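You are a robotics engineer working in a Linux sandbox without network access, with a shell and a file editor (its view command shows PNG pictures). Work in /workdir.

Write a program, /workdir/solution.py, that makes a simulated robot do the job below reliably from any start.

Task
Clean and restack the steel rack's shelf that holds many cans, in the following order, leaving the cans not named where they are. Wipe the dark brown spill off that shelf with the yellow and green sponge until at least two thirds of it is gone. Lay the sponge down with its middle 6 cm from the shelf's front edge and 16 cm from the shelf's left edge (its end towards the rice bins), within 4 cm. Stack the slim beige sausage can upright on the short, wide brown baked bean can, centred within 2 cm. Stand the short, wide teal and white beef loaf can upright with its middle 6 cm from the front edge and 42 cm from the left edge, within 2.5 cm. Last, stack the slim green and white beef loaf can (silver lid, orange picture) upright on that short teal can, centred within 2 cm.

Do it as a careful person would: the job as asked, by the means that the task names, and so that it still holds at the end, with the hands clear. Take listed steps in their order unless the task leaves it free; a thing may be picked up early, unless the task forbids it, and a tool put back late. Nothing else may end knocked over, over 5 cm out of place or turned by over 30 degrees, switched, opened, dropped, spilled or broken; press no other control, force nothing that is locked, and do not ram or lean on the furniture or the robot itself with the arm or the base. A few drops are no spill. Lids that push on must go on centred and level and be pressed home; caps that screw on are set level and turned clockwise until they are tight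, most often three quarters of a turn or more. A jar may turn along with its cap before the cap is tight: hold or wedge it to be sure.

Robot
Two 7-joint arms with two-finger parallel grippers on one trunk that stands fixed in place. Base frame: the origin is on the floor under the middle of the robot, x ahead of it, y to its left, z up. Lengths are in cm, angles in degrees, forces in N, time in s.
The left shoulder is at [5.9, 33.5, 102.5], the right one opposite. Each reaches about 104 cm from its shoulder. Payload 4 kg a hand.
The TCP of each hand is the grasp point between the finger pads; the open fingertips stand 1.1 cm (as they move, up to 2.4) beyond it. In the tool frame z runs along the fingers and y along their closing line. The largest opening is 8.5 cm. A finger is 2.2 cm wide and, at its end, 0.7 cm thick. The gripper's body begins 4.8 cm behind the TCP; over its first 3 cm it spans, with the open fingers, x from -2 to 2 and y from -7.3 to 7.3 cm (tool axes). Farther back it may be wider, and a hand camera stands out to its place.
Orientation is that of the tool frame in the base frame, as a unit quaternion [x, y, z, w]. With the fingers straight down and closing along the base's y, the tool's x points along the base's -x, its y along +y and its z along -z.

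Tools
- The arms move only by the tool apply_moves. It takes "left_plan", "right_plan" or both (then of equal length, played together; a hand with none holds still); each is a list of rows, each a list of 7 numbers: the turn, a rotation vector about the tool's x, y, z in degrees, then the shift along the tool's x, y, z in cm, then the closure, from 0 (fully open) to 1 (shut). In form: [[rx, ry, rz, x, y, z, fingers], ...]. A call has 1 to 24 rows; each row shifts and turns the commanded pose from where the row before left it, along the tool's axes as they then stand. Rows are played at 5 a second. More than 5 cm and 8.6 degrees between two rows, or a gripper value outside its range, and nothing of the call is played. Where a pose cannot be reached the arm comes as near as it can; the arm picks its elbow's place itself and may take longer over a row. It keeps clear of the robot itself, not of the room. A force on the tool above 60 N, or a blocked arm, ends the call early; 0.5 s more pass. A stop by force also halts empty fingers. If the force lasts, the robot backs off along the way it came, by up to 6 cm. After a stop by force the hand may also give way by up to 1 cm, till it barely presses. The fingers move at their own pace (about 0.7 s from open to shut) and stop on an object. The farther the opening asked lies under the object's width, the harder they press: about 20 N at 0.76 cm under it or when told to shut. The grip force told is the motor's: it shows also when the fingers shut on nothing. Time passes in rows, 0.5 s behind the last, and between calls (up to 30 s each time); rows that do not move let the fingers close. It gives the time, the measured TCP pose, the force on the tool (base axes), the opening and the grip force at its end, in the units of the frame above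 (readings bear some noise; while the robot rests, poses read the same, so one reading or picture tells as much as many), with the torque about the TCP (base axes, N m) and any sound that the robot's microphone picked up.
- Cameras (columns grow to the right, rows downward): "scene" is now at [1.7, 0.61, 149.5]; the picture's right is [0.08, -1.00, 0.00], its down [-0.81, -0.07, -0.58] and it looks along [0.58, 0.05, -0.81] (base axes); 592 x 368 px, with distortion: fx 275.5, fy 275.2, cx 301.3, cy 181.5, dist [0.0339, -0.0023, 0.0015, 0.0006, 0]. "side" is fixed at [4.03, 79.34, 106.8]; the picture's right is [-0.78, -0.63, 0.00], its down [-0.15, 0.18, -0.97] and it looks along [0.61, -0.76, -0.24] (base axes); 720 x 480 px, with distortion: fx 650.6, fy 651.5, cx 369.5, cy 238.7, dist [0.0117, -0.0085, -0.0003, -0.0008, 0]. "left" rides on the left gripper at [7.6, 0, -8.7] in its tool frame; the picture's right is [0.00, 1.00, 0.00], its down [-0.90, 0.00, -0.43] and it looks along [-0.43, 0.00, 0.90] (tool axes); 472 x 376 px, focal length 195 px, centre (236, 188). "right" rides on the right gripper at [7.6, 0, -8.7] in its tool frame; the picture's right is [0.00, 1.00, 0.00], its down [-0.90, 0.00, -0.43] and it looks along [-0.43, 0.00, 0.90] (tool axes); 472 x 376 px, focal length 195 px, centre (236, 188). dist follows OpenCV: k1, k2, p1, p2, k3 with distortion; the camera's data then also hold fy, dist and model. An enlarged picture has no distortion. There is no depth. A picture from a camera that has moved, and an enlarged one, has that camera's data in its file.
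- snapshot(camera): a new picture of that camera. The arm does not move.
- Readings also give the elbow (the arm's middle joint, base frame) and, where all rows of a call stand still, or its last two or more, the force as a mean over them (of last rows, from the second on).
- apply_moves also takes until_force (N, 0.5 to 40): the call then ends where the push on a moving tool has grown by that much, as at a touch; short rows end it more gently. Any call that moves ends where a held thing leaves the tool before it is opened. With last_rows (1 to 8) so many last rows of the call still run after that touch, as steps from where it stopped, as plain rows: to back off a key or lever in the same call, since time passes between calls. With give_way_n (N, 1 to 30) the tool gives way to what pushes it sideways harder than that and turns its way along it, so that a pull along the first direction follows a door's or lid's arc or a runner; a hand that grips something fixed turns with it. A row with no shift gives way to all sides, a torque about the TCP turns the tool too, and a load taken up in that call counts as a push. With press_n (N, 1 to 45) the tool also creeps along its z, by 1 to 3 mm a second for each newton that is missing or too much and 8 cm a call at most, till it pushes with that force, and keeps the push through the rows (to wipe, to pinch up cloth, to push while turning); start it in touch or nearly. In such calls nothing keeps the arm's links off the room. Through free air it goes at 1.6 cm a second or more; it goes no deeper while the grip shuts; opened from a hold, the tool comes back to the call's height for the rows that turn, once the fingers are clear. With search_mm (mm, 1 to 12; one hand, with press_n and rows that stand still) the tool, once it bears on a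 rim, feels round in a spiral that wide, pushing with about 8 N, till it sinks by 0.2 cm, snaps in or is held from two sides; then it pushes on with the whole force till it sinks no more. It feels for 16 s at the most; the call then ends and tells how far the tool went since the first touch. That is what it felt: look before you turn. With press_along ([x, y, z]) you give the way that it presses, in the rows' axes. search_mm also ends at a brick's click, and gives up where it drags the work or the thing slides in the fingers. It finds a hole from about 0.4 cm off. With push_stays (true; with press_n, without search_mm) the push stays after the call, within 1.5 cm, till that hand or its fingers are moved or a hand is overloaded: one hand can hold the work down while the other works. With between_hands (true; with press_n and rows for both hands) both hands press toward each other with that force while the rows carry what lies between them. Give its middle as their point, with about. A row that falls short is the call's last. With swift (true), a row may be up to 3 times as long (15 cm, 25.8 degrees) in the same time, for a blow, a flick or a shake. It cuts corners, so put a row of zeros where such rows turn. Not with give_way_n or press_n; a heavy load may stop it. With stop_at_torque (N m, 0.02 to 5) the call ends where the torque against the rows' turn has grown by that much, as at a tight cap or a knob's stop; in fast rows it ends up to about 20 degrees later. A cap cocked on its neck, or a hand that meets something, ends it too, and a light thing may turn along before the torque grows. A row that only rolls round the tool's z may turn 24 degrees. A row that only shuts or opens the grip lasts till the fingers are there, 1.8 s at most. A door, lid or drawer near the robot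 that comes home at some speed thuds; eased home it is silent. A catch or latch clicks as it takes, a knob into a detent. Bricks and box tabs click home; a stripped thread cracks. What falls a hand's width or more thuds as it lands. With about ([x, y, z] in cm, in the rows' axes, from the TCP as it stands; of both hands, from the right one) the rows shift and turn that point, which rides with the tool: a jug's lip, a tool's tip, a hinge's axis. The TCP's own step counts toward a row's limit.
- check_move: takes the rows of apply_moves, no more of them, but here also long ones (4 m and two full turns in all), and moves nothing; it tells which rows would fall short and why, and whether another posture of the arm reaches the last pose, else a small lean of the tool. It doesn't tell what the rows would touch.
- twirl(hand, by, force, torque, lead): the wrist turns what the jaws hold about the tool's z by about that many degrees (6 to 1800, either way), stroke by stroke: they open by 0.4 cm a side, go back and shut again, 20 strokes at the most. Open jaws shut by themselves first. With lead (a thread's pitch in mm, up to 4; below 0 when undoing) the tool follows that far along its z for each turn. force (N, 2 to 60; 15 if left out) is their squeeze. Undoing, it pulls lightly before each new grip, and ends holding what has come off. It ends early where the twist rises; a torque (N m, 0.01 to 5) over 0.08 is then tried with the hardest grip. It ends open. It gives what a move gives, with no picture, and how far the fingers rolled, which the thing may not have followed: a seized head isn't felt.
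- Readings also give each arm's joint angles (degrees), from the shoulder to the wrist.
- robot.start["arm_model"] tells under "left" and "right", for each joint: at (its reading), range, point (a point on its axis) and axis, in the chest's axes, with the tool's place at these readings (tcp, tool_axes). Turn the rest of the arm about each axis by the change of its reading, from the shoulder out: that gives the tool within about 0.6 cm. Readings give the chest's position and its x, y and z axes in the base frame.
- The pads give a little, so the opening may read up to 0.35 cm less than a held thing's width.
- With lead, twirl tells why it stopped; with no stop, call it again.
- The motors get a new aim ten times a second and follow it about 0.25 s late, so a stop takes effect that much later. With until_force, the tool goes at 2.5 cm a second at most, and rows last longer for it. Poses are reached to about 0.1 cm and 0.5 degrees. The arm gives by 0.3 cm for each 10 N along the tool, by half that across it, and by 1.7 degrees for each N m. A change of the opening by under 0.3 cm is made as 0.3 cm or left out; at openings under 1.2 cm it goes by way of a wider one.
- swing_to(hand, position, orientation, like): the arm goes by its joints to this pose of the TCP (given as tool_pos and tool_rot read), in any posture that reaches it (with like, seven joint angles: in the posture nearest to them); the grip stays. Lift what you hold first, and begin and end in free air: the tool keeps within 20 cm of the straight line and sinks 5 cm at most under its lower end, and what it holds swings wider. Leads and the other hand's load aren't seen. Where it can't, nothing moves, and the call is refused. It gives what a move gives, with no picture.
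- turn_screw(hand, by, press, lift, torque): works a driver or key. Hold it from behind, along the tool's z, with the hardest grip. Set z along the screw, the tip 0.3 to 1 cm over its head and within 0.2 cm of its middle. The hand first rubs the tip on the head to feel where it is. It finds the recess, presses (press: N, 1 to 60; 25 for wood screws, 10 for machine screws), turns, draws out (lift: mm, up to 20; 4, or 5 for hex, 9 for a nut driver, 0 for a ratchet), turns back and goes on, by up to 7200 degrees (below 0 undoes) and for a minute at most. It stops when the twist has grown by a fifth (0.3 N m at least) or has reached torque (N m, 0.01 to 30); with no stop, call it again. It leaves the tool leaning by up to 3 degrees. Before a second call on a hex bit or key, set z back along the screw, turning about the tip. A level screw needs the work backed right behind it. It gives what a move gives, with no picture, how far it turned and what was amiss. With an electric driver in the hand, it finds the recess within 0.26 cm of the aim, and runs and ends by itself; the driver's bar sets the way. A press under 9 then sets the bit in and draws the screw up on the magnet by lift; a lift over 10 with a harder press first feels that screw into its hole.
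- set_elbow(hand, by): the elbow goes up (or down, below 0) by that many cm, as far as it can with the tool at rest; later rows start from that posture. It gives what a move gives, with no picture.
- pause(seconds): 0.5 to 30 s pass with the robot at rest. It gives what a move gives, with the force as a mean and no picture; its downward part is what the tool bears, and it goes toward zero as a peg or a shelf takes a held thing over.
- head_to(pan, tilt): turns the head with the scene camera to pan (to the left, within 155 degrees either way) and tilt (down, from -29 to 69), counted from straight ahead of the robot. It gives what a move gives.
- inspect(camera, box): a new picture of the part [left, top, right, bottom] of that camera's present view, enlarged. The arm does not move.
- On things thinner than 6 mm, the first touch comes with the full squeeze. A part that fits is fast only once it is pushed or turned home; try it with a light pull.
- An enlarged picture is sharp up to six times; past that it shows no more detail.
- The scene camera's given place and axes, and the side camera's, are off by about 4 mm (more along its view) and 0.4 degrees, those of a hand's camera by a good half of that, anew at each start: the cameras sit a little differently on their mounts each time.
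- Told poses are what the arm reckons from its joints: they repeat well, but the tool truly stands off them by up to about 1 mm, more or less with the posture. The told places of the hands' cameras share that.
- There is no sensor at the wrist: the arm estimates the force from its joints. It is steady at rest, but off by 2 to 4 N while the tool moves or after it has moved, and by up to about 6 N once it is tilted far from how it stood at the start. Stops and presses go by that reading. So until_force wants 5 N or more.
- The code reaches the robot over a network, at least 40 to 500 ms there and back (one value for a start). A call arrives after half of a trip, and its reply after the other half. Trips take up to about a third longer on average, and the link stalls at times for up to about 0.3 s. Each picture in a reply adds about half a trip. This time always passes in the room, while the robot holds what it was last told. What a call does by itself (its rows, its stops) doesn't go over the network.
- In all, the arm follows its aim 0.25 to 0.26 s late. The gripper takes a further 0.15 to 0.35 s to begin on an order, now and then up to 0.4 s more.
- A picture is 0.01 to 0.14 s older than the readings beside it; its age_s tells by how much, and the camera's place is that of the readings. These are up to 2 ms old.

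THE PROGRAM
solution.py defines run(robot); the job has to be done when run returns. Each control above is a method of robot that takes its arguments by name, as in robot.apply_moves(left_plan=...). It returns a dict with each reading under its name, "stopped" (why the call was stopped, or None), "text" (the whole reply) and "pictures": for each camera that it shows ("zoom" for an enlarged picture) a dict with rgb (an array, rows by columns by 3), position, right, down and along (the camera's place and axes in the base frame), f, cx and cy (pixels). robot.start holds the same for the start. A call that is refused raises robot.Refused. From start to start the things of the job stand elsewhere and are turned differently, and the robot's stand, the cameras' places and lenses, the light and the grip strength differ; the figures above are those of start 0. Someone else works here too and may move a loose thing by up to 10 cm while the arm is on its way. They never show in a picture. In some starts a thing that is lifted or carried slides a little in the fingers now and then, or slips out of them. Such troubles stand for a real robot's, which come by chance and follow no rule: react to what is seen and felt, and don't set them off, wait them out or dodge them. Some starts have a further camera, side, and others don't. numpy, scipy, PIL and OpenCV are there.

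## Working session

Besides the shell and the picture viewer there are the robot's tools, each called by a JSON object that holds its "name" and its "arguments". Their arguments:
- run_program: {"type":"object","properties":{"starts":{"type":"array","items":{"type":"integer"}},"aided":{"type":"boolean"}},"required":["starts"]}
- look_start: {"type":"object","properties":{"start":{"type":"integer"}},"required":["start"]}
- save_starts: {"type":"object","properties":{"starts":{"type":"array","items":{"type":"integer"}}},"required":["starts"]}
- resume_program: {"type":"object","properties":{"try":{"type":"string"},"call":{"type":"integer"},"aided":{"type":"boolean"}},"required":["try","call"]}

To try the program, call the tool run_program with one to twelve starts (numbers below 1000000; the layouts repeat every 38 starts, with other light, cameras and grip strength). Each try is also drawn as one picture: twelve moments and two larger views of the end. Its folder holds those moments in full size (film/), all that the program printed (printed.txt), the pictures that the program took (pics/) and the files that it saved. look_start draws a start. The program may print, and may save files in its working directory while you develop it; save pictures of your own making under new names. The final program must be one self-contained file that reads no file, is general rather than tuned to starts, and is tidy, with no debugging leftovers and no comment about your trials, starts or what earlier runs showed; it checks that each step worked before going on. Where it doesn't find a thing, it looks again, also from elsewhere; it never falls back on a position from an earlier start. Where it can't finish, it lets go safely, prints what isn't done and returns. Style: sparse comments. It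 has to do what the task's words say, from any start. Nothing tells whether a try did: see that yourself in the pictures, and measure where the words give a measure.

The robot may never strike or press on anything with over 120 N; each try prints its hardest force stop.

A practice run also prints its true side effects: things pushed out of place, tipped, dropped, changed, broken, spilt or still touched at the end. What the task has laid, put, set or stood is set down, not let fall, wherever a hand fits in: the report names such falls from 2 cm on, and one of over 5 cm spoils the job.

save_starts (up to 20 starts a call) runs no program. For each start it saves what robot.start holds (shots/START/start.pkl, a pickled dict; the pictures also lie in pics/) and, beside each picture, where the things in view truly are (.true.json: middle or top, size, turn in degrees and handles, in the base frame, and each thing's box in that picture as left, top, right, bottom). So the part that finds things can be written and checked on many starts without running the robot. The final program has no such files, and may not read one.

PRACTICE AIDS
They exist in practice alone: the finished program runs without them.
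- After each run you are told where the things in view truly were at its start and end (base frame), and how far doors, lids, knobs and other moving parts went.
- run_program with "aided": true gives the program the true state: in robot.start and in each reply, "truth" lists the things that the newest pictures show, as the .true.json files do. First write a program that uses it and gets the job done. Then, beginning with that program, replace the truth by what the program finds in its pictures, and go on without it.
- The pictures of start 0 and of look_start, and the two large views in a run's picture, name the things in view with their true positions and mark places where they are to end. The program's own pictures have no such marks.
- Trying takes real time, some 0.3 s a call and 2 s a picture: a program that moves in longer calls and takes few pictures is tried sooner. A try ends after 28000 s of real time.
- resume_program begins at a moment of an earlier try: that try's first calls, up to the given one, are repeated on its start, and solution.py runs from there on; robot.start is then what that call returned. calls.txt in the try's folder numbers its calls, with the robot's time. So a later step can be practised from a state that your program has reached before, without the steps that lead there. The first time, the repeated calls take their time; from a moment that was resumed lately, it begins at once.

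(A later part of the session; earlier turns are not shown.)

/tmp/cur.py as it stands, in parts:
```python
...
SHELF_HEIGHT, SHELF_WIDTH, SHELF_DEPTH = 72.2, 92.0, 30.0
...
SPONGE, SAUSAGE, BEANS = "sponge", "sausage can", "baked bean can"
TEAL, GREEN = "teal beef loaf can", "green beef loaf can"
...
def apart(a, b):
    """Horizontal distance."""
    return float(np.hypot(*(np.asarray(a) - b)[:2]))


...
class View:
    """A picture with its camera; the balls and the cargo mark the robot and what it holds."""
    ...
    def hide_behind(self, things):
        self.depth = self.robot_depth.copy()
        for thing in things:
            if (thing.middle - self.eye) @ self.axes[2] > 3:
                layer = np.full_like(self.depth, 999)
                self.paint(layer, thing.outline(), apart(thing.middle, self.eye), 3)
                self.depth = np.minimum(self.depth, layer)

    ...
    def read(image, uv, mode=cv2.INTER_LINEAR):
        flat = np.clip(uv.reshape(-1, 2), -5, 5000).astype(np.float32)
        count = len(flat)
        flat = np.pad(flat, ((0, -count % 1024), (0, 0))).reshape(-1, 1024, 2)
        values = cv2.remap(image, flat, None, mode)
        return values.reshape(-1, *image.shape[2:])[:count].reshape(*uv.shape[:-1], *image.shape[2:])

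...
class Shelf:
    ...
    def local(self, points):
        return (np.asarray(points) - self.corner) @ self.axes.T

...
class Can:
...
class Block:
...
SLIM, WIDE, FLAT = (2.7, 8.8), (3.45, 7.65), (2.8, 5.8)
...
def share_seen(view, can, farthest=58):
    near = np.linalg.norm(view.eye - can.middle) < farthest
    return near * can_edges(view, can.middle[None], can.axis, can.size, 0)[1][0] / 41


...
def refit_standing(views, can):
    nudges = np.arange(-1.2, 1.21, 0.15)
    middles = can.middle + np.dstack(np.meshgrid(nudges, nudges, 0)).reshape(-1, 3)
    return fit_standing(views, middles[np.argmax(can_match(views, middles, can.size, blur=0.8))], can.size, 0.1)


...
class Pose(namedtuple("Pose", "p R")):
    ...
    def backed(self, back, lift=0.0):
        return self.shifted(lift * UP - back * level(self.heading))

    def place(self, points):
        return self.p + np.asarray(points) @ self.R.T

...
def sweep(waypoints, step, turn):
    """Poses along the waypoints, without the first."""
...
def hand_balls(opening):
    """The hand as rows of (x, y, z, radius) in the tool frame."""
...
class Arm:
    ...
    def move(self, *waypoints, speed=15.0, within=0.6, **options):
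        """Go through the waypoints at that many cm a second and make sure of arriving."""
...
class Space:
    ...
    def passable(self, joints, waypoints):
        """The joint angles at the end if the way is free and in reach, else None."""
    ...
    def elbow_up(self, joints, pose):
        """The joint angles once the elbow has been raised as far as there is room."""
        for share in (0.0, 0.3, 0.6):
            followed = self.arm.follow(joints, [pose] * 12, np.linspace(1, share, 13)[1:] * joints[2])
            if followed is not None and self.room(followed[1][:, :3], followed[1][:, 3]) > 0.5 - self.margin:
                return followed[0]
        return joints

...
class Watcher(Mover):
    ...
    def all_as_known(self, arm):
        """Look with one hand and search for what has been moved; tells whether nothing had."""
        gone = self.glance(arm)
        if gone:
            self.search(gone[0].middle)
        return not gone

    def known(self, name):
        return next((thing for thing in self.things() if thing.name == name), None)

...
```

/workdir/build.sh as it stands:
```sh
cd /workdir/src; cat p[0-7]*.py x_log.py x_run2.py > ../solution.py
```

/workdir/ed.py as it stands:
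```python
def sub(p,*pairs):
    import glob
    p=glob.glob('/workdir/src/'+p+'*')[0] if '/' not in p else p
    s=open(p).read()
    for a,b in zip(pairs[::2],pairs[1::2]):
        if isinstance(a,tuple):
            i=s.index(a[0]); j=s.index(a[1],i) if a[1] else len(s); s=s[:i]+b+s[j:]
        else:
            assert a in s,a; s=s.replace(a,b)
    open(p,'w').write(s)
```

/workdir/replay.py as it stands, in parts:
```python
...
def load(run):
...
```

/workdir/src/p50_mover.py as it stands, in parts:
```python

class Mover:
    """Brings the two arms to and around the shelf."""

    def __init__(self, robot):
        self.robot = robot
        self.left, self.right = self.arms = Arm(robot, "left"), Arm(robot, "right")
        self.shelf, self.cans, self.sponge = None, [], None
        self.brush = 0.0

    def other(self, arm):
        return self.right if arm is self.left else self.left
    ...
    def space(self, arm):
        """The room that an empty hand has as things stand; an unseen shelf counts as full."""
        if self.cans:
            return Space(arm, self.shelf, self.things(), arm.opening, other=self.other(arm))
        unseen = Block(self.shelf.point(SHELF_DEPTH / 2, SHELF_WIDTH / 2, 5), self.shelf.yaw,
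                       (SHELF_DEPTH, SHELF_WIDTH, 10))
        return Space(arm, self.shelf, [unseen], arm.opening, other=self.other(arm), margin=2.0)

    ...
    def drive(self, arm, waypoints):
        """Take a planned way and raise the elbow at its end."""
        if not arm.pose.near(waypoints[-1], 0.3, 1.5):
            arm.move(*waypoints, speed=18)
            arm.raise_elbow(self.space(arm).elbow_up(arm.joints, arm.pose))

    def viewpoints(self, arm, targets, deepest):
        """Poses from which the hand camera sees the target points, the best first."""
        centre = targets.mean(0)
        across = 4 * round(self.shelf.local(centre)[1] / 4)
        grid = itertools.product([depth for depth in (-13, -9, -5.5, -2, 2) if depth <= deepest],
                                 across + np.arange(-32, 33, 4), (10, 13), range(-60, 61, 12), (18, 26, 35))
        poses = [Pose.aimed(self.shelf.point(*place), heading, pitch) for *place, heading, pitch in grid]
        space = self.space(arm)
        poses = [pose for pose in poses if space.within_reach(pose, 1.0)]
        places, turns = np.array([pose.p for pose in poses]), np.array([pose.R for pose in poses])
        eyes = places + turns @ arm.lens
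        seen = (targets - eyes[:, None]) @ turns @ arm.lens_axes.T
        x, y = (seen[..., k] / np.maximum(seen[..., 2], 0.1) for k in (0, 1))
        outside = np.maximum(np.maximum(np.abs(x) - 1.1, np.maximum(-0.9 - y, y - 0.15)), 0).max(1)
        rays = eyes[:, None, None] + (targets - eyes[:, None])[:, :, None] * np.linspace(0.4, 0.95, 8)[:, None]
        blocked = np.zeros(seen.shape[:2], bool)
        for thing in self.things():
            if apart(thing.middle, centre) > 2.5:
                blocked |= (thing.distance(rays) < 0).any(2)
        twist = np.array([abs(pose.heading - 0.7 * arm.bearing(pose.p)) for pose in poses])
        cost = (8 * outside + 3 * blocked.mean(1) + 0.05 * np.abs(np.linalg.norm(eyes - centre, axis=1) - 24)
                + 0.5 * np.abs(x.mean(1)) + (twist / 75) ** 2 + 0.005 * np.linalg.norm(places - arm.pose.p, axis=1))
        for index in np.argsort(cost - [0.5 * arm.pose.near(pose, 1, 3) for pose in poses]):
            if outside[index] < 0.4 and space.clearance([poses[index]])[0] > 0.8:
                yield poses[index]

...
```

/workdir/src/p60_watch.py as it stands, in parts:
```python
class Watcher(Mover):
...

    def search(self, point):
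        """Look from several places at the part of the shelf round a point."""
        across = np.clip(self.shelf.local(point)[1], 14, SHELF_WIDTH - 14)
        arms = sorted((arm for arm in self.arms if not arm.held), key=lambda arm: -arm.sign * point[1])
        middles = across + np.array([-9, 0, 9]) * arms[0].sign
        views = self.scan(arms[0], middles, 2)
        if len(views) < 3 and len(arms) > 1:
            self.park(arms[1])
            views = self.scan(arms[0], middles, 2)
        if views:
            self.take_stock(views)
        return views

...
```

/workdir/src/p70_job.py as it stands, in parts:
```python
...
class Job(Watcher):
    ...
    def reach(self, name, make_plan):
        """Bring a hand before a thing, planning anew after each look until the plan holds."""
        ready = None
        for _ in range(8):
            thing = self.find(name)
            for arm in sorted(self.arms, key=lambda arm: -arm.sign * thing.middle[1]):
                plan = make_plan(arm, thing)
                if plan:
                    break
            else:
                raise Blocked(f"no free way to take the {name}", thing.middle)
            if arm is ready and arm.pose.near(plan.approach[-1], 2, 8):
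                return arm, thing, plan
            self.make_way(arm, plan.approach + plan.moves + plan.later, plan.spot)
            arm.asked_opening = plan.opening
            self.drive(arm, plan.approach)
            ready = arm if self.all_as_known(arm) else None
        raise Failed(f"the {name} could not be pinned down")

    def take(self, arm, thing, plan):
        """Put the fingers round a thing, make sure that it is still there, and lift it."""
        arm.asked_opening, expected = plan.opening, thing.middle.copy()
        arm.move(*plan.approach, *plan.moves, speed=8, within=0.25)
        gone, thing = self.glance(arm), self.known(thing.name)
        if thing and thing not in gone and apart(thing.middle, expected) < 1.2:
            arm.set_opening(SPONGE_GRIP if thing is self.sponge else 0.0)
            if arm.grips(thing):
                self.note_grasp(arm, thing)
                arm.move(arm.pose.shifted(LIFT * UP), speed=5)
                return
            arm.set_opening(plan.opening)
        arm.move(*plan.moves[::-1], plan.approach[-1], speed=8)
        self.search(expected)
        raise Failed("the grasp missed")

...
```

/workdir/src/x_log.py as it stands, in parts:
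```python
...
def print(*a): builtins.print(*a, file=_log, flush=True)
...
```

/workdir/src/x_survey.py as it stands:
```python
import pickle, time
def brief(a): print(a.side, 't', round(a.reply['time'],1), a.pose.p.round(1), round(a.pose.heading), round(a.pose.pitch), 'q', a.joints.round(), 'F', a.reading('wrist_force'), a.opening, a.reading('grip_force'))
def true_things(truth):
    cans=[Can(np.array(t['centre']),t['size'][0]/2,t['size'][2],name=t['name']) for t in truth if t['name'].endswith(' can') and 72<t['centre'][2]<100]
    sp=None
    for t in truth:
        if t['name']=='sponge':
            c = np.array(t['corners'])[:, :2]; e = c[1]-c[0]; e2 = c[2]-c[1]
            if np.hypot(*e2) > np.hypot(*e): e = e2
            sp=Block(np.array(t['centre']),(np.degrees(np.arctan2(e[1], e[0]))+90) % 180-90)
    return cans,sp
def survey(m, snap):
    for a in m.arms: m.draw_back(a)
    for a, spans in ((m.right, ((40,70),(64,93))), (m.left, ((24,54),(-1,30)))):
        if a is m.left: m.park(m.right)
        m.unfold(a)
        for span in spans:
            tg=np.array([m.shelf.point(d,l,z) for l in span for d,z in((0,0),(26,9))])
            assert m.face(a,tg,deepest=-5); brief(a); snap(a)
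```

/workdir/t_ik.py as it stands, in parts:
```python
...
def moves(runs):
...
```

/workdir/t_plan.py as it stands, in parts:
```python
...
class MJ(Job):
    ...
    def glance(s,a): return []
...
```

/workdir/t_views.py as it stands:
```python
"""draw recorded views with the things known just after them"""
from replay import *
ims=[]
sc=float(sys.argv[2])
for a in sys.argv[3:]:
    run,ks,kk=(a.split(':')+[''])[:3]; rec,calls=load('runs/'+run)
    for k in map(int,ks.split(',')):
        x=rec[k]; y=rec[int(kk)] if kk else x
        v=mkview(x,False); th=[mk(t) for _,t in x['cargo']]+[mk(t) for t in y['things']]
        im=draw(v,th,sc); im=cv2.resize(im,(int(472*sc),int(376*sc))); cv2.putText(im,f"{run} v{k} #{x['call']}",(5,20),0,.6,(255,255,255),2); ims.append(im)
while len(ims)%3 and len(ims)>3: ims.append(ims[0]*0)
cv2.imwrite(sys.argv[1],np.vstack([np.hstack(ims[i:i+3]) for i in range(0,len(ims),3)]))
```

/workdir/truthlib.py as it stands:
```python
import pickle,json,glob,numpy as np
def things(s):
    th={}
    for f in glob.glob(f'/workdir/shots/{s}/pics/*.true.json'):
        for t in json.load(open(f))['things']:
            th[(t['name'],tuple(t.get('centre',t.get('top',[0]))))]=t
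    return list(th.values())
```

```bash
cd /workdir && python t_views.py v/a.png 1 018_start17:32,33,34; awk '/STEP teal/{f=1} f' runs/018_start17/log.txt | grep -v "sponge " | sed "s/ q \[[^]]*\]//" | cut -c1-110 | grep " l " | head -8
```

```text
  #80 176s(3) apply l 4 [61.  17.9 82.2] -36 35 F [0.0, -0.1, 0.1] 8.48 0.1  
    glance l 29  
  #92 198s(4) apply l 2 [64.5 18.2 85.1] -36 35 F [-1.2, -0.4, 0.0] 8.48 0.1  
    glance l 31  
  #101 218s(2) apply l 6 [79.2 20.9 78.7] -12 13 F [-5.4, -1.4, 5.7] 8.52 1.2  
    glance l 33 GONE [('green beef loaf can', [17.1, 30.7, 4.4])] gr [6.4 0.3] te [-0.1  0.1]
  #103 222s(3) apply l 5 [64.7 30.1 82.2] 0 35 F [-2.1, -0.8, 4.3] 8.48 0.1  
  #105 225s(2) apply l 4 [64.4 18.2 82.2] 0 35 F [-1.7, -2.7, 3.2] 8.48 0.0  
```

View /workdir/v/a.png

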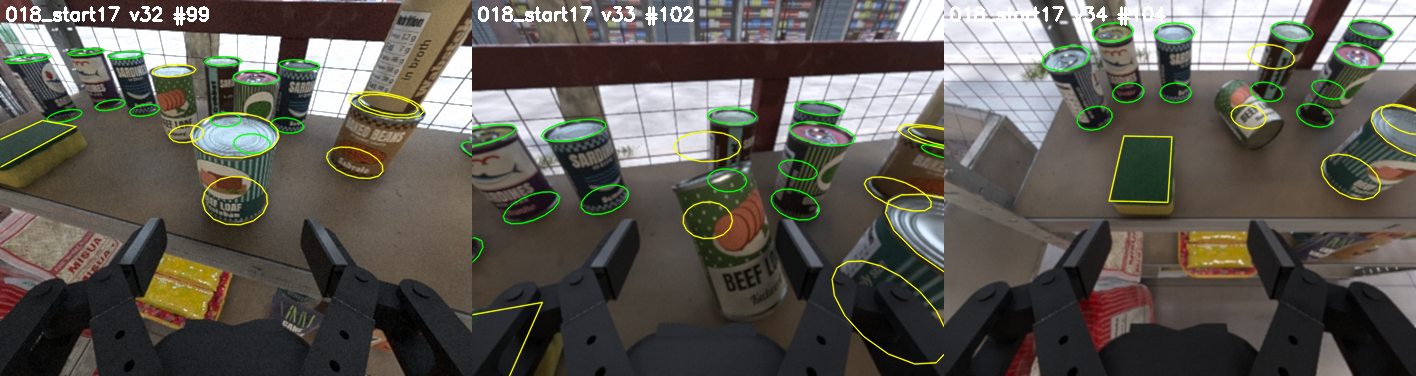

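```bash
cd /workdir && python - <<'E'
from ed import sub
sub('p50','''    def viewpoints(self''','''    def stages(self, arm, waypoints):
        """Cut a way into pieces that take the hand only a few cm at a time where it is as low as the cans."""
        hand, stage, covered = hand_balls(arm.asked_opening), [], STAGE
        for a, b in zip([arm.pose, *waypoints], waypoints):
            poses = sweep([a, b], 0.5, 2)
            for pose in poses:
                depth, _, height = self.shelf.local(pose.place(hand[:, :3])).T
                if np.any((depth > 0) & (height - hand[:, 3] < SLIM[1])):
                    covered += apart(a.p, b.p) / len(poses)
                if covered > STAGE and apart(pose.p, arm.pose.p) > 1 < apart(pose.p, waypoints[-1].p):
                    yield [*stage, pose]
                    stage, covered = [], 0
            stage.append(b)
        yield stage

    def lift_clear(self, arm):
        """Raise an empty hand over the cans, since one that has been moved may stand beside it."""
        lift = SHELF_HEIGHT + 13 - arm.pose.p[2]
        for share, back in itertools.product((1, 0.6), (0, 4, 8)):
            above = arm.pose.backed(back, share * lift)
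            if lift > 4 and self.space(arm).passable(arm.joints, [arm.pose, above]) is not None:
                arm.move(above, speed=8)
                return

    def viewpoints(self''',
'''

class Mover:''','''

STAGE = 2.7


class Mover:''')
sub('p60','''        middles = across + np.array([-9, 0, 9]) * arms[0].sign
''','''        middles = across + np.array([-9, 0, 9]) * arms[0].sign
        for arm in arms:
            self.lift_clear(arm)
''',
'''    def search(self, point):''','''    def advance(self, arm, waypoints, name, **options):
        """Go towards a thing in stages for as long as it stays; gives what the last look found gone."""
        for stage in self.stages(arm, waypoints):
            arm.move(*stage, **options)
            gone = self.glance(arm)
            if any(thing.name == name for thing in gone):
                break
        return gone

    def search(self, point):''')
sub('p70','''            self.drive(arm, plan.approach)
            ready = arm if self.all_as_known(arm) else None
''','''            gone = self.advance(arm, plan.approach, name, speed=12)
            ready = None if gone else arm
            if gone:
                self.search(gone[0].middle)
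            else:
                self.raise_elbow(arm)
''',
'''        arm.move(*plan.approach, *plan.moves, speed=8, within=0.25)
        gone, thing = self.glance(arm), self.known(thing.name)
''','''        gone = self.advance(arm, plan.approach + plan.moves, thing.name, speed=8, within=0.25)
        thing = self.known(thing.name)
''','arm.move(*plan.moves[::-1], plan.approach[-1], speed=8)','arm.move(plan.approach[-1], speed=8)')
sub('p50','''            arm.raise_elbow(self.space(arm).elbow_up(arm.joints, arm.pose))
''','''            self.raise_elbow(arm)

    def raise_elbow(self, arm):
        arm.raise_elbow(self.space(arm).elbow_up(arm.joints, arm.pose))
''')
E
OMP_NUM_THREADS=1 python t_plan.py 3 11; sh build.sh
```

```text
3 60  ok Pr v6 spL58/35<18,0 spL37/45 >6,16 saR-30/13 >17,57 teR0/20 >6,42 grL-18/13 >6,42 v4 13s 191s
11 50  ok Pr v6 spL59/38 >6,16 saR-24/13 >16,61 teR0/20 >6,42 grL-12/13 >6,42 v3 18s 199s
```

```bash
cd /workdir && python - <<'E'
from ed import sub
sub('p50','hand_balls(arm.asked_opening), [], STAGE','hand_balls(arm.asked_opening), [], 0',
('                if np.any((depth > 0)','                    yield [*stage, pose]'),'''                low = np.any((depth > 0) & (height - hand[:, 3] < SLIM[1]))
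                covered = covered + apart(a.p, b.p) / len(poses) if low else STAGE
                if covered > STAGE and apart(pose.p, waypoints[-1].p) > 0.7:
''')
E
OMP_NUM_THREADS=1 python t_plan.py 3; sh build.sh
```

```text
3 60  ok Pr v6 spL58/35<18,0 spL37/45 >6,16 saR-30/13 >17,57 teR0/20 >6,42 grL-18/13 >6,42 v4 13s 189s
```

{"name": "run_program", "arguments": {"starts": [17,3,28,207,208,211,214,216,219,222,225,226], "aided": true}}

```text
start 17: the program ran to its end; ended at 292 s after 172 calls; force stops 0; side effects: none; picture: runs/019_start17/film.png
truly, at the start (base frame, cm): sponge middle [78.6, 31.5, 73.8]; rack can shelf top [85.1, 4.0, 72.2], turned -90.0 degrees; sausage can middle [81.3, -19.8, 76.6], turned -54.0 degrees; baked bean can middle [86.3, -5.5, 75.9], turned -113.0 degrees; family size beef loaf can middle [84.6, -26.7, 76.1], turned -116.0 degrees; small beef loaf can middle [87.0, 19.5, 76.6], turned -82.0 degrees; tomato sardine can middle [86.8, 43.5, 76.6], turned 21.0 degrees
truly, at the end (base frame, cm): sponge middle [75.2, 34.1, 73.8]; rack can shelf top [85.1, 4.0, 72.2], turned -90.0 degrees; sausage can middle [86.5, -5.4, 84.1], turned -14.0 degrees; baked bean can middle [86.3, -5.5, 75.9], turned -113.0 degrees; family size beef loaf can middle [76.1, 8.1, 76.1], turned -99.0 degrees; small beef loaf can middle [76.1, 8.1, 84.4], turned -82.0 degrees; tomato sardine can middle [86.8, 43.5, 76.6], turned 21.0 degrees; green pea can middle [87.4, 8.6, 76.6], turned -61.0 degrees; brine sardine can middle [93.0, 30.9, 76.6], turned -41.0 degrees; mixed pea can middle [93.7, -23.2, 76.6], turned -68.0 degrees; soy sauce sardine can middle [93.5, 15.0, 76.6], turned -53.0 degrees; chilli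 sardine can middle [93.4, 39.1, 76.6], turned -83.0 degrees; tuna can middle [94.3, -36.7, 75.1], turned -121.0 degrees; soy sauce pouch middle [73.0, -13.2, 47.7], turned -90.0 degrees; brine sardine can middle [94.2, 4.0, 76.6], turned -49.0 degrees; vermicelli pack middle [72.8, 43.5, 50.1], turned 0.0 degrees
truly, parts that move: scoop well glass lid turns from 0 (shut) to 122 (open) degrees: -0 at the start, -0 to -0 on the way, -0 at the end; red rice glass lid turns from 0 (shut) to 122 (open) degrees: -0 at the start, -0 to -0 on the way, -0 at the end

start 3: the program ran to its end; ended at 332 s after 199 calls; force stops 0; side effects: none; picture: runs/019_start3/film.png
truly, at the start (base frame, cm): sponge middle [66.3, 41.0, 73.8]; rack can shelf top [75.1, 4.0, 72.2], turned -90.0 degrees; sausage can middle [71.3, -19.8, 76.6], turned -54.0 degrees; baked bean can middle [76.9, -7.3, 75.9], turned 53.0 degrees; family size beef loaf can middle [74.6, -26.7, 76.1], turned -116.0 degrees; small beef loaf can middle [75.2, 18.9, 76.6], turned -14.0 degrees; tomato mackerel can middle [81.6, 0.8, 110.8], turned -85.0 degrees; mixed pea can middle [83.7, -23.2, 76.6], turned -68.0 degrees; green pea can middle [77.4, 8.6, 76.6], turned -61.0 degrees; tomato sardine can middle [76.8, 43.5, 76.6], turned 21.0 degrees
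truly, at the end (base frame, cm): sponge middle [65.3, 33.7, 73.8]; rack can shelf top [75.1, 4.0, 72.2], turned -90.0 degrees; sausage can middle [76.8, -7.4, 84.1], turned -18.0 degrees; baked bean can middle [76.9, -7.3, 75.9], turned 53.0 degrees; family size beef loaf can middle [66.0, 7.8, 76.1], turned -109.0 degrees; small beef loaf can middle [65.9, 8.0, 84.4], turned -14.0 degrees; green pea can middle [77.4, 8.6, 76.6], turned -61.0 degrees; tuna can middle [84.3, -36.7, 75.1], turned -121.0 degrees; soy sauce sardine can middle [83.5, 15.0, 76.6], turned -53.0 degrees; mixed pea can middle [83.7, -23.2, 76.6], turned -68.0 degrees; brine sardine can middle [84.2, 4.0, 76.6], turned -49.0 degrees; stick broom middle [78.4, -47.3, 49.5], turned -99.0 degrees; brine sardine can middle [83.0, 30.9, 76.6], turned -41.0 degrees; tomato sardine can middle [76.8, 43.5, 76.6], turned 21.0 degrees; stick broom middle [84.2, -49.6, 49.5], turned -90.0 degrees; chilli sardine can middle [83.4, 39.1, 76.6], turned -83.0 degrees
truly, parts that move: red rice glass lid turns from 0 (shut) to 122 (open) degrees: -0 at the start, -0 to -0 on the way, -0 at the end

start 28: the program ran to its end; ended at 234 s after 166 calls; force stops 0; side effects: none; picture: runs/019_start28/film.png
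truly, at the start (base frame, cm): sponge middle [69.2, 28.8, 73.8]; rack can shelf top [80.0, -1.0, 72.2], turned -90.0 degrees; sausage can middle [76.3, -24.8, 76.6], turned -54.0 degrees; baked bean can middle [81.1, -13.1, 75.9], turned 38.0 degrees; family size beef loaf can middle [79.6, -31.7, 76.1], turned -116.0 degrees; small beef loaf can middle [82.0, 14.5, 76.6], turned -82.0 degrees
truly, at the end (base frame, cm): sponge middle [70.3, 29.3, 73.8]; rack can shelf top [80.0, -1.0, 72.2], turned -90.0 degrees; sausage can middle [80.9, -13.1, 84.1], turned -18.0 degrees; baked bean can middle [81.1, -13.1, 75.9], turned 38.0 degrees; family size beef loaf can middle [71.0, 3.0, 76.1], turned -99.0 degrees; small beef loaf can middle [70.9, 3.1, 84.4], turned -81.0 degrees; tomato sardine can middle [81.8, 38.5, 76.6], turned 21.0 degrees; green pea can middle [82.4, 3.6, 76.6], turned -61.0 degrees; brine sardine can middle [88.0, 25.9, 76.6], turned -41.0 degrees; mixed pea can middle [88.7, -28.2, 76.6], turned -68.0 degrees; soy sauce sardine can middle [88.5, 10.0, 76.6], turned -53.0 degrees; chilli sardine can middle [88.4, 34.1, 76.6], turned -83.0 degrees; tuna can middle [89.3, -41.7, 75.1], turned -121.0 degrees; brine sardine can middle [89.2, -1.0, 76.6], turned -49.0 degrees; vermicelli pack middle [67.8, 38.5, 50.1], turned 0.0 degrees; ketchup pouch middle [71.6, -27.5, 46.8], turned -85.0 degrees
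truly, parts that move: scoop well glass lid turns from 0 (shut) to 122 (open) degrees: -0 at the start, -0 to -0 on the way, -0 at the end; red rice glass lid turns from 0 (shut) to 122 (open) degrees: -0 at the start, -0 to -0 on the way, -0 at the end

start 207: the program ran to its end; ended at 236 s after 169 calls; force stops 0; side effects: none; picture: runs/019_start207/film.png
truly, at the start (base frame, cm): sponge middle [78.6, 31.5, 73.8]; rack can shelf top [85.1, 4.0, 72.2], turned -90.0 degrees; sausage can middle [81.3, -19.8, 76.6], turned -54.0 degrees; baked bean can middle [86.3, -5.5, 75.9], turned -113.0 degrees; family size beef loaf can middle [84.6, -26.7, 76.1], turned -116.0 degrees; small beef loaf can middle [87.0, 19.5, 76.6], turned -82.0 degrees; scoop well glass lid middle [23.9, 71.3, 80.0], turned to -0.0 degrees (shut 0.0, open 122.0); red rice glass lid middle [64.0, 71.4, 80.0], turned to -0.0 degrees (shut 0.0, open 122.0); empty sticky rice well lid middle [23.9, 102.4, 89.9], turned to -0.0 degrees (shut 0.0, open 80.0); tomato mackerel can middle [91.6, 0.8, 110.8], turned -85.0 degrees
truly, at the end (base frame, cm): sponge middle [75.1, 34.0, 73.8]; rack can shelf top [85.1, 4.0, 72.2], turned -90.0 degrees; sausage can middle [86.3, -5.4, 84.1], turned -17.0 degrees; baked bean can middle [86.3, -5.5, 75.9], turned -113.0 degrees; family size beef loaf can middle [75.9, 8.0, 76.1], turned -99.0 degrees; small beef loaf can middle [75.9, 8.0, 84.4], turned -81.0 degrees; tomato sardine can middle [86.8, 43.5, 76.6], turned 21.0 degrees; green pea can middle [87.4, 8.6, 76.6], turned -61.0 degrees; brine sardine can middle [93.0, 30.9, 76.6], turned -41.0 degrees; mixed pea can middle [93.7, -23.2, 76.6], turned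 -68.0 degrees; soy sauce sardine can middle [93.5, 15.0, 76.6], turned -53.0 degrees; chilli sardine can middle [93.4, 39.1, 76.6], turned -83.0 degrees; tuna can middle [94.3, -36.7, 75.1], turned -121.0 degrees; brine sardine can middle [94.2, 4.0, 76.6], turned -49.0 degrees; soy sauce pouch middle [73.0, -13.2, 47.7], turned -90.0 degrees; vermicelli pack middle [72.8, 43.5, 50.1], turned 0.0 degrees
truly, parts that move: scoop well glass lid turns from 0 (shut) to 122 (open) degrees: -0 at the start, -0 to -0 on the way, -0 at the end; red rice glass lid turns from 0 (shut) to 122 (open) degrees: -0 at the start, -0 to -0 on the way, -0 at the end; empty sticky rice well lid turns from 0 (shut) to 80 (open) degrees: -0 at the start, -0 to -0 on the way, -0 at the end

start 208: the program ran to its end; ended at 254 s after 172 calls; force stops 0; side effects: none; picture: runs/019_start208/film.png
truly, at the start (base frame, cm): sponge middle [78.3, 25.1, 73.8]; rack can shelf top [80.0, -1.0, 72.2], turned -90.0 degrees; sausage can middle [76.3, -24.8, 76.6], turned -54.0 degrees; baked bean can middle [81.0, -15.2, 75.9], turned -60.0 degrees; family size beef loaf can middle [79.6, -31.7, 76.1], turned -116.0 degrees; small beef loaf can middle [82.0, 14.5, 76.6], turned -82.0 degrees; red rice glass lid middle [59.0, 66.4, 80.0], turned to -0.0 degrees (shut 0.0, open 122.0); scoop well glass lid middle [18.9, 66.3, 80.0], turned to -0.0 degrees (shut 0.0, open 122.0); empty brown rice well lid middle [58.9, 97.4, 89.9], turned to -0.0 degrees (shut 0.0, open 80.0); empty sticky rice well lid middle [18.9, 97.4, 89.9], turned to -0.0 degrees (shut 0.0, open 80.0); tomato mackerel can middle [86.6, -4.2, 110.8], turned -85.0 degrees
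truly, at the end (base frame, cm): sponge middle [70.1, 28.9, 73.8]; rack can shelf top [80.0, -1.0, 72.2], turned -90.0 degrees; sausage can middle [81.0, -15.2, 84.1], turned -27.0 degrees; baked bean can middle [81.1, -15.2, 75.9], turned -60.0 degrees; family size beef loaf can middle [71.0, 2.9, 76.1], turned -100.0 degrees; small beef loaf can middle [71.0, 2.8, 84.4], turned -82.0 degrees; tomato sardine can middle [81.8, 38.5, 76.6], turned 21.0 degrees; green pea can middle [82.4, 3.6, 76.6], turned -61.0 degrees; brine sardine can middle [88.0, 25.9, 76.6], turned -41.0 degrees; mixed pea can middle [88.7, -28.2, 76.6], turned -68.0 degrees; tuna can middle [89.3, -41.7, 75.1], turned -121.0 degrees; soy sauce sardine can middle [88.5, 10.0, 76.6], turned -53.0 degrees; chilli sardine can middle [88.4, 34.1, 76.6], turned -83.0 degrees; brine sardine can middle [89.2, -1.0, 76.6], turned -49.0 degrees; stick broom middle [83.4, -52.3, 49.5], turned -99.0 degrees; vermicelli pack middle [67.8, 38.5, 50.1], turned 0.0 degrees
truly, parts that move: red rice glass lid turns from 0 (shut) to 122 (open) degrees: -0 at the start, -0 to -0 on the way, -0 at the end; scoop well glass lid turns from 0 (shut) to 122 (open) degrees: -0 at the start, -0 to -0 on the way, -0 at the end; empty brown rice well lid turns from 0 (shut) to 80 (open) degrees: -0 at the start, -0 to -0 on the way, -0 at the end; empty sticky rice well lid turns from 0 (shut) to 80 (open) degrees: -0 at the start, -0 to -0 on the way, -0 at the end

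start 211: the program ran to its end; ended at 283 s after 194 calls; force stops 0; side effects: none; picture: runs/019_start211/film.png
truly, at the start (base frame, cm): sponge middle [55.0, 19.9, 73.8]; rack can shelf top [65.1, 4.0, 72.2], turned -90.0 degrees; sausage can middle [61.3, -19.8, 76.6], turned -54.0 degrees; baked bean can middle [67.2, -7.4, 75.9], turned 2.0 degrees; family size beef loaf can middle [64.6, -26.7, 76.1], turned -116.0 degrees; small beef loaf can middle [67.0, 19.5, 76.6], turned -82.0 degrees; tomato mackerel can middle [71.6, 0.8, 110.8], turned -85.0 degrees; instant noodle cup middle [67.0, -10.0, 142.3], turned -98.0 degrees; green pea can middle [67.4, 8.6, 76.6], turned -61.0 degrees; instant noodle cup middle [67.0, -31.0, 142.3], turned -78.0 degrees; soy sauce sardine can middle [73.5, 15.0, 76.6], turned -53.0 degrees
truly, at the end (base frame, cm): sponge middle [55.3, 33.6, 73.8]; rack can shelf top [65.1, 4.0, 72.2], turned -90.0 degrees; sausage can middle [67.2, -7.4, 84.1], turned -2.0 degrees; baked bean can middle [67.2, -7.4, 75.9], turned 2.0 degrees; family size beef loaf can middle [56.0, 7.9, 76.1], turned -100.0 degrees; small beef loaf can middle [55.9, 7.9, 84.4], turned -67.0 degrees; green pea can middle [67.4, 8.6, 76.6], turned -61.0 degrees; mixed pea can middle [73.7, -23.2, 76.6], turned -68.0 degrees; soy sauce sardine can middle [73.5, 15.0, 76.6], turned -53.0 degrees; brine sardine can middle [74.2, 4.0, 76.6], turned -49.0 degrees; brine sardine can middle [73.0, 30.9, 76.6], turned -41.0 degrees; soy sauce pouch middle [53.0, -13.2, 47.7], turned -90.0 degrees; tomato sardine can middle [66.8, 43.5, 76.6], turned 21.0 degrees; tuna can middle [74.3, -36.7, 75.1], turned -121.0 degrees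; cane vinegar pouch middle [52.8, -3.6, 47.5], turned -90.0 degrees; dark soy pouch middle [58.2, -12.8, 47.4], turned -90.0 degrees
truly, parts that move: radio volume knob turns from 0 (shut) to 270 (open) degrees: 0 at the start, 0 to 0 on the way, 0 at the end; radio tuning knob turns from 0 (shut) to 270 (open) degrees: 0 at the start, 0 to 0 on the way, 0 at the end; red rice glass lid turns from 0 (shut) to 122 (open) degrees: -0 at the start, -0 to -0 on the way, -0 at the end

start 214: the program ran to its end; ended at 301 s after 176 calls; force stops 0; side effects: none; picture: runs/019_start214/film.png
truly, at the start (base frame, cm): sponge middle [68.1, 48.6, 73.8]; rack can shelf top [80.1, 9.0, 72.2], turned -90.0 degrees; sausage can middle [76.3, -14.8, 76.6], turned -54.0 degrees; baked bean can middle [81.1, -5.2, 75.9], turned -60.0 degrees; family size beef loaf can middle [79.6, -21.7, 76.1], turned -116.0 degrees; small beef loaf can middle [82.0, 24.5, 76.6], turned -82.0 degrees; scoop well glass lid middle [18.9, 76.3, 80.0], turned to -0.0 degrees (shut 0.0, open 122.0); red rice glass lid middle [59.0, 76.4, 80.0], turned to -0.0 degrees (shut 0.0, open 122.0); tomato mackerel can middle [86.6, 5.8, 110.8], turned -85.0 degrees; empty sticky rice well lid middle [18.9, 107.4, 89.9], turned to -0.0 degrees (shut 0.0, open 80.0); mixed pea can middle [88.7, -18.2, 76.6], turned -68.0 degrees; rice scoop middle [19.3, 75.8, 60.2], turned -10.0 degrees
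truly, at the end (base frame, cm): sponge middle [70.0, 38.9, 73.8]; rack can shelf top [80.1, 9.0, 72.2], turned -90.0 degrees; sausage can middle [81.0, -5.2, 84.1], turned -24.0 degrees; baked bean can middle [81.1, -5.2, 75.9], turned -60.0 degrees; family size beef loaf can middle [71.0, 12.8, 76.1], turned -100.0 degrees; small beef loaf can middle [70.9, 12.9, 84.4], turned -81.0 degrees; tomato sardine can middle [81.8, 48.5, 76.6], turned 21.0 degrees; green pea can middle [82.4, 13.6, 76.6], turned -61.0 degrees; brine sardine can middle [88.0, 35.9, 76.6], turned -41.0 degrees; mixed pea can middle [88.7, -18.2, 76.6], turned -68.0 degrees; tuna can middle [89.3, -31.7, 75.1], turned -121.0 degrees; soy sauce sardine can middle [88.5, 20.0, 76.6], turned -53.0 degrees; chilli sardine can middle [88.4, 44.1, 76.6], turned -83.0 degrees; brine sardine can middle [89.2, 9.0, 76.6], turned -49.0 degrees; stick broom middle [83.4, -42.3, 49.5], turned -99.0 degrees; vermicelli pack middle [67.8, 48.5, 50.1], turned 0.0 degrees
truly, parts that move: scoop well glass lid turns from 0 (shut) to 122 (open) degrees: -0 at the start, -0 to -0 on the way, -0 at the end; red rice glass lid turns from 0 (shut) to 122 (open) degrees: -0 at the start, -0 to -0 on the way, -0 at the end; empty sticky rice well lid turns from 0 (shut) to 80 (open) degrees: -0 at the start, -0 to -0 on the way, -0 at the end

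start 216: the program ran to its end; ended at 223 s after 171 calls; force stops 0; side effects: none; picture: runs/019_start216/film.png
truly, at the start (base frame, cm): sponge middle [81.7, 32.5, 73.8]; rack can shelf top [85.1, 4.0, 72.2], turned -90.0 degrees; sausage can middle [81.3, -19.8, 76.6], turned -54.0 degrees; baked bean can middle [84.5, -8.2, 75.9], turned 84.0 degrees; family size beef loaf can middle [84.6, -26.7, 76.1], turned -116.0 degrees; small beef loaf can middle [87.0, 19.5, 76.6], turned -82.0 degrees; tomato mackerel can middle [91.6, 0.8, 110.8], turned -85.0 degrees
truly, at the end (base frame, cm): sponge middle [75.4, 33.9, 73.8]; rack can shelf top [85.1, 4.0, 72.2], turned -90.0 degrees; sausage can middle [84.6, -8.2, 84.1], turned -30.0 degrees; baked bean can middle [84.5, -8.2, 75.9], turned 84.0 degrees; family size beef loaf can middle [76.0, 8.1, 76.1], turned -100.0 degrees; small beef loaf can middle [75.9, 7.9, 84.4], turned -81.0 degrees; tomato sardine can middle [86.8, 43.5, 76.6], turned 21.0 degrees; green pea can middle [87.4, 8.6, 76.6], turned -61.0 degrees; brine sardine can middle [93.0, 30.9, 76.6], turned -41.0 degrees; mixed pea can middle [93.7, -23.2, 76.6], turned -68.0 degrees; soy sauce sardine can middle [93.5, 15.0, 76.6], turned -53.0 degrees; chilli sardine can middle [93.4, 39.1, 76.6], turned -83.0 degrees; tuna can middle [94.3, -36.7, 75.1], turned -121.0 degrees; brine sardine can middle [94.2, 4.0, 76.6], turned -49.0 degrees; vermicelli pack middle [72.8, 43.5, 50.1], turned 0.0 degrees; soy sauce pouch middle [73.0, -13.2, 47.7], turned -90.0 degrees
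truly, parts that move: scoop well glass lid turns from 0 (shut) to 122 (open) degrees: -0 at the start, -0 to -0 on the way, -0 at the end; red rice glass lid turns from 0 (shut) to 122 (open) degrees: -0 at the start, -0 to -0 on the way, -0 at the end

start 219: the program ran to its end; ended at 249 s after 177 calls; force stops 0; side effects: none; picture: runs/019_start219/film.png
truly, at the start (base frame, cm): sponge middle [58.8, 25.0, 73.8]; rack can shelf top [70.1, -0.9, 72.2], turned -90.0 degrees; sausage can middle [66.3, -24.8, 76.6], turned -54.0 degrees; baked bean can middle [71.0, -10.9, 75.9], turned 83.0 degrees; family size beef loaf can middle [69.6, -31.7, 76.1], turned -116.0 degrees; small beef loaf can middle [72.0, 14.5, 76.6], turned -82.0 degrees; tomato mackerel can middle [76.6, -4.2, 110.8], turned -85.0 degrees
truly, at the end (base frame, cm): sponge middle [60.4, 29.2, 73.8]; rack can shelf top [70.1, -0.9, 72.2], turned -90.0 degrees; sausage can middle [71.0, -11.0, 84.1], turned -13.0 degrees; baked bean can middle [71.0, -10.9, 75.9], turned 83.0 degrees; family size beef loaf can middle [61.3, 3.2, 76.1], turned -100.0 degrees; small beef loaf can middle [61.0, 3.3, 84.4], turned -82.0 degrees; green pea can middle [72.4, 3.7, 76.6], turned -61.0 degrees; brine sardine can middle [78.0, 25.9, 76.6], turned -41.0 degrees; soy sauce sardine can middle [78.5, 10.1, 76.6], turned -53.0 degrees; tomato sardine can middle [71.8, 38.6, 76.6], turned 21.0 degrees; chilli sardine can middle [78.4, 34.1, 76.6], turned -83.0 degrees; brine sardine can middle [79.2, -1.0, 76.6], turned -49.0 degrees; vermicelli pack middle [57.8, 38.5, 50.1], turned 0.0 degrees; mixed pea can middle [78.7, -28.2, 76.6], turned -68.0 degrees;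 soy sauce pouch middle [58.0, -18.2, 47.7], turned -90.0 degrees; cane vinegar pouch middle [57.8, -8.6, 47.5], turned -90.0 degrees
truly, parts that move: red rice glass lid turns from 0 (shut) to 122 (open) degrees: -0 at the start, -0 to -0 on the way, -0 at the end; scoop well glass lid turns from 0 (shut) to 122 (open) degrees: -0 at the start, -0 to -0 on the way, -0 at the end

start 222: the program ran to its end; ended at 276 s after 185 calls; force stops 0; side effects: none; picture: runs/019_start222/film.png
truly, at the start (base frame, cm): sponge middle [72.6, 20.8, 73.8]; rack can shelf top [80.0, -1.0, 72.2], turned -90.0 degrees; sausage can middle [76.3, -24.8, 76.6], turned -54.0 degrees; baked bean can middle [79.4, -11.3, 75.9], turned -24.0 degrees; family size beef loaf can middle [79.6, -31.7, 76.1], turned -116.0 degrees; small beef loaf can middle [82.0, 14.5, 76.6], turned -82.0 degrees; tomato mackerel can middle [86.6, -4.2, 110.8], turned -85.0 degrees; green pea can middle [82.4, 3.6, 76.6], turned -61.0 degrees; tomato sardine can middle [81.8, 38.5, 76.6], turned 21.0 degrees; brine sardine can middle [88.0, 25.9, 76.6], turned -41.0 degrees
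truly, at the end (base frame, cm): sponge middle [70.5, 29.1, 73.8]; rack can shelf top [80.0, -1.0, 72.2], turned -90.0 degrees; sausage can middle [79.4, -11.4, 84.1], turned -36.0 degrees; baked bean can middle [79.4, -11.3, 75.9], turned -24.0 degrees; family size beef loaf can middle [71.2, 2.9, 76.1], turned -99.0 degrees; small beef loaf can middle [71.0, 3.0, 84.4], turned -81.0 degrees; tomato sardine can middle [81.8, 38.5, 76.6], turned 21.0 degrees; green pea can middle [82.4, 3.6, 76.6], turned -61.0 degrees; brine sardine can middle [88.0, 25.9, 76.6], turned -41.0 degrees; mixed pea can middle [88.7, -28.2, 76.6], turned -68.0 degrees; soy sauce sardine can middle [88.5, 10.0, 76.6], turned -53.0 degrees; chilli sardine can middle [88.4, 34.1, 76.6], turned -83.0 degrees; tuna can middle [89.3, -41.7, 75.1], turned -121.0 degrees; brine sardine can middle [89.2, -1.0, 76.6], turned -49.0 degrees; soy sauce pouch middle [68.0, -18.2, 47.7], turned -90.0 degrees; vermicelli pack middle [67.8, 38.5, 50.1], turned 0.0 degrees
truly, parts that move: scoop well glass lid turns from 0 (shut) to 122 (open) degrees: -0 at the start, -0 to -0 on the way, -0 at the end; red rice glass lid turns from 0 (shut) to 122 (open) degrees: -0 at the start, -0 to -0 on the way, -0 at the end

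start 225: the program ran to its end; ended at 279 s after 167 calls; force stops 0; side effects: none; picture: runs/019_start225/film.png
truly, at the start (base frame, cm): sponge middle [76.8, 26.8, 73.8]; rack can shelf top [80.0, -1.0, 72.2], turned -90.0 degrees; sausage can middle [76.3, -24.8, 76.6], turned -54.0 degrees; baked bean can middle [81.0, -15.2, 75.9], turned -60.0 degrees; family size beef loaf can middle [79.6, -31.7, 76.1], turned -116.0 degrees; small beef loaf can middle [80.0, 15.6, 76.6], turned -96.0 degrees; red rice glass lid middle [59.0, 66.4, 80.0], turned to -0.0 degrees (shut 0.0, open 122.0); scoop well glass lid middle [18.9, 66.3, 80.0], turned to -0.0 degrees (shut 0.0, open 122.0); empty brown rice well lid middle [58.9, 97.4, 89.9], turned to -0.0 degrees (shut 0.0, open 80.0); empty sticky rice well lid middle [18.9, 97.4, 89.9], turned to -0.0 degrees (shut 0.0, open 80.0); tomato mackerel can middle [86.6, -4.2, 110.8], turned -85.0 degrees
truly, at the end (base frame, cm): sponge middle [70.2, 28.9, 73.8]; rack can shelf top [80.0, -1.0, 72.2], turned -90.0 degrees; sausage can middle [81.0, -15.2, 84.1], turned -27.0 degrees; baked bean can middle [81.0, -15.2, 75.9], turned -60.0 degrees; family size beef loaf can middle [71.1, 3.0, 76.1], turned -100.0 degrees; small beef loaf can middle [70.9, 3.0, 84.4], turned -95.0 degrees; tomato sardine can middle [81.8, 38.5, 76.6], turned 21.0 degrees; green pea can middle [82.4, 3.6, 76.6], turned -61.0 degrees; brine sardine can middle [88.0, 25.9, 76.6], turned -41.0 degrees; soy sauce sardine can middle [88.5, 10.0, 76.6], turned -53.0 degrees; chilli sardine can middle [88.4, 34.1, 76.6], turned -83.0 degrees; brine sardine can middle [89.2, -1.0, 76.6], turned -49.0 degrees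; vermicelli pack middle [67.8, 38.5, 50.1], turned 0.0 degrees; mixed pea can middle [88.7, -28.2, 76.6], turned -68.0 degrees; soy sauce pouch middle [68.0, -18.2, 47.7], turned -90.0 degrees; cane vinegar pouch middle [67.8, -8.6, 47.5], turned -90.0 degrees
truly, parts that move: red rice glass lid turns from 0 (shut) to 122 (open) degrees: -0 at the start, -0 to -0 on the way, -0 at the end; scoop well glass lid turns from 0 (shut) to 122 (open) degrees: -0 at the start, -0 to -0 on the way, -0 at the end; empty brown rice well lid turns from 0 (shut) to 80 (open) degrees: -0 at the start, -0 to -0 on the way, -0 at the end; empty sticky rice well lid turns from 0 (shut) to 80 (open) degrees: -0 at the start, -0 to -0 on the way, -0 at the end

start 226: the program ran to its end; ended at 225 s after 157 calls; force stops 0; side effects: none; picture: runs/019_start226/film.png
truly, at the start (base frame, cm): sponge middle [69.9, 31.2, 73.8]; rack can shelf top [80.0, -1.0, 72.2], turned -90.0 degrees; sausage can middle [76.3, -24.8, 76.6], turned -54.0 degrees; baked bean can middle [79.4, -14.2, 75.9], turned 132.0 degrees; family size beef loaf can middle [79.6, -31.7, 76.1], turned -116.0 degrees; small beef loaf can middle [82.0, 14.5, 76.6], turned -82.0 degrees; tomato mackerel can middle [86.6, -4.2, 110.8], turned -85.0 degrees
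truly, at the end (base frame, cm): sponge middle [70.2, 28.9, 73.8]; rack can shelf top [80.0, -1.0, 72.2], turned -90.0 degrees; sausage can middle [79.4, -14.4, 84.1], turned -27.0 degrees; baked bean can middle [79.4, -14.2, 75.9], turned 132.0 degrees; family size beef loaf can middle [71.0, 2.8, 76.1], turned -100.0 degrees; small beef loaf can middle [70.9, 2.7, 84.4], turned -81.0 degrees; tomato sardine can middle [81.8, 38.5, 76.6], turned 21.0 degrees; green pea can middle [82.4, 3.6, 76.6], turned -61.0 degrees; brine sardine can middle [88.0, 25.9, 76.6], turned -41.0 degrees; mixed pea can middle [88.7, -28.2, 76.6], turned -68.0 degrees; soy sauce sardine can middle [88.5, 10.0, 76.6], turned -53.0 degrees; chilli sardine can middle [88.4, 34.1, 76.6], turned -83.0 degrees; tuna can middle [89.3, -41.7, 75.1], turned -121.0 degrees; brine sardine can middle [89.2, -1.0, 76.6], turned -49.0 degrees; vermicelli pack middle [67.8, 38.5, 50.1], turned 0.0 degrees; ketchup pouch middle [71.6, -27.5, 46.8], turned -85.0 degrees
truly, parts that move: scoop well glass lid turns from 0 (shut) to 122 (open) degrees: -0 at the start, -0 to -0 on the way, -0 at the end; red rice glass lid turns from 0 (shut) to 122 (open) degrees: -0 at the start, -0 to -0 on the way, -0 at the end
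```

```bash
cd /workdir; python ev.py runs/019_* | sed 's/no free way to take the/NW/g; s/ beef loaf can//g; s/#[0-9]*H\([0-9.]*\)\[[^]]*\]e\[[^]]*\]/H\1/g; s/S6:12 .* W/W/' | cut -c1-400; grep -h "true move" runs/019_*/log.txt | grep -v sponge | awk '$NF>6' | cut -c1-120
```

```text
019_start17 F70 W1/33 |sp |sa |te |gr |LL S4:12
019_start207 F70 W1/34 |sp |sa |te |gr |LL S4:12
019_start208 F65 W2/35 |sp |sa |te |gr |LL S4:12
019_start211 F50 W1/33 |sp |sa H1.21 H1.13 H1.14 H1.11 |te |gr |LL S4:12
019_start214 F65 W1/33 |sp |sa |te |gr |LL S4:12
019_start216 F70 W1/33 |sp |sa |te |gr |LL S4:12
019_start219 F55 S6:11 b.46/0.15 g.21/-0.00 s.30/0.00 t.17/0.00 W1/32 |sp |sa |te |gr |LL S4:12
019_start222 F65 W1/32 |sp |sa #67 v23 GONE 'sausage can', [11.0, 69.6, 4.4] S3:12 |te |gr |LL S4:12
019_start225 F65 W1/34 |sp |sa |te |gr |LL S4:12
019_start226 F65 W1/34 |sp |sa |te |gr |LL S4:12
019_start28 F65 W1/32 |sp |sa |te |gr H1.31 H1.17 H1.06 H1.1 |LL S4:12
019_start3 F60 W1/32 |sp |sa |te #116 v43 GONE 'teal', [14.7, 76.5, 3.9] S3:12 |gr |LL S4:12
```

```bash
cd /workdir && cat replay.py | head -40; cat > t_stage.py <<'E'
import sys,glob,pickle
for f in sorted(glob.glob('src/p[0-7]*.py')): exec(compile(open(f).read(),f,'exec'))
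def mk(d): return Block(**d) if 'yaw' in d else Can(**d)
for run in sys.argv[1:]:
    R=pickle.load(open(run+'/rec.pkl','rb')); o=[]; order=[SAUSAGE,TEAL,GREEN]; k=0
    for i,r in enumerate(R):
        if 'note_grasp' in r['tag']: k+=1; o.append('|')
        if 'advance' not in r['tag'] or 'take_can' not in r['tag'] or k>2: continue
        T=[mk(d) for d in r['things']]; can=[t for t in T if t.name==order[k]][0]
        v=View(r['pic'],r['balls']); v.hide_behind([t for t in T if t is not can])
        sh=share_seen(v,can,36)
        o.append(('%.2f'%refit_standing([v],can).match)[1:]+('' if sh>.6 else '(%.1f!)'%sh))
    print(run[-9:],' '.join(o))
E
OMP_NUM_THREADS=1 python t_stage.py runs/019_*
```

```text
"""offline state of a dev run"""
import sys,time,glob,traceback,pickle
from mock import *
for f in sorted(glob.glob('/workdir/src/p[0-7]*.py'))+['/workdir/src/x_survey.py']: exec(compile(open(f).read(),f,'exec'))
np.set_printoptions(precision=2,suppress=True,linewidth=200)
def mk(d): return Can(**{k:v for k,v in d.items() if k in Can.__dataclass_fields__}) if 'radius' in d else Block(d['middle'],d['yaw'])
def load(run):
    rec,calls=pickle.load(open(run+'/rec.pkl','rb')),pickle.load(open(run+'/calls.pkl','rb'))
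    if int(run.split('/')[-1][:3])<=10:
        st=pickle.load(open('/workdir/shots/%s/start.pkl'%run.split('start')[1],'rb'))
        for side in('left','right'):
            e=mount_error(View(st['pictures'][side]),Pose(np.array(st[side+'_tool_pos']),Rotation.from_quat(st[side+'_tool_rot']).as_matrix()))
            for x in rec:
                p=x['pic']
                if p['f']<200 and np.linalg.norm(np.array(p['position'])-x['poses'][side][0]-x['poses'][side][1]@(7.6,0,-8.7))<1.5: x['pic']=dict(p,position=p['position']+e@(p['right'],p['down'],p['along']))
    for x in rec: x['side']=next((side for side in('left','right') if np.linalg.norm(np.array(x['pic']['position'])-x['poses'][side][0]-x['poses'][side][1]@(7.6,0,-8.7))<2),'head')
    return rec,calls
def state(run,k=-1,call=None):
    rec,calls=load(run); x=rec[k]; s=int(run.split('start')[1])%38
    R=Mock(s,globals()); m=Job(R); [R.state.update(c[2]) for c in calls[:call or x['call']]]
    for a in m.arms: a.reply=dict(R.state)
    m.shelf=Shelf(*x['shelf'])
    for t in x['things']: m.remember(mk(t))
    for side,t in x['cargo']: getattr(m,side).hold(mk(t))
    return m,x
def mkview(x,cargo=True):
    v=View(x['pic'],x['balls'],[mk(t) for _,t in x['cargo']] if cargo else []); v.hide_behind([mk(t) for t in x['things']]); v.balance(Shelf(*x['shelf'])); return v
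def draw(v,things,sc=1):
    im=cv2.resize(np.ascontiguousarray(v.rgb[...,::-1]).astype(np.uint8),None,fx=sc,fy=sc,interpolation=cv2.INTER_CUBIC)
    for c in things:
        o=c.outline()
        if ((o-v.eye)@v.axes[2]).min()<1: continue
        uv=((v.project(o)+.5)*sc-.5)
        for ring in ((uv[:16],uv[32:]) if isinstance(c,Can) else [cv2.convexHull(uv[1::2].astype('f4'))[:,0]]): cv2.polylines(im,[np.round(ring*8).astype(np.int32)],True,(0,255,255) if c.name else (0,255,0),1,cv2.LINE_AA,3)
    return im
9_start17 | | |
_start207 | | |
_start208 | | |
_start211 | | |
_start214 | | |
_start216 | | |
_start219 | | |
_start222 | | |
_start225 | | |
_start226 | | |
9_start28 | | |
19_start3 | | |
```

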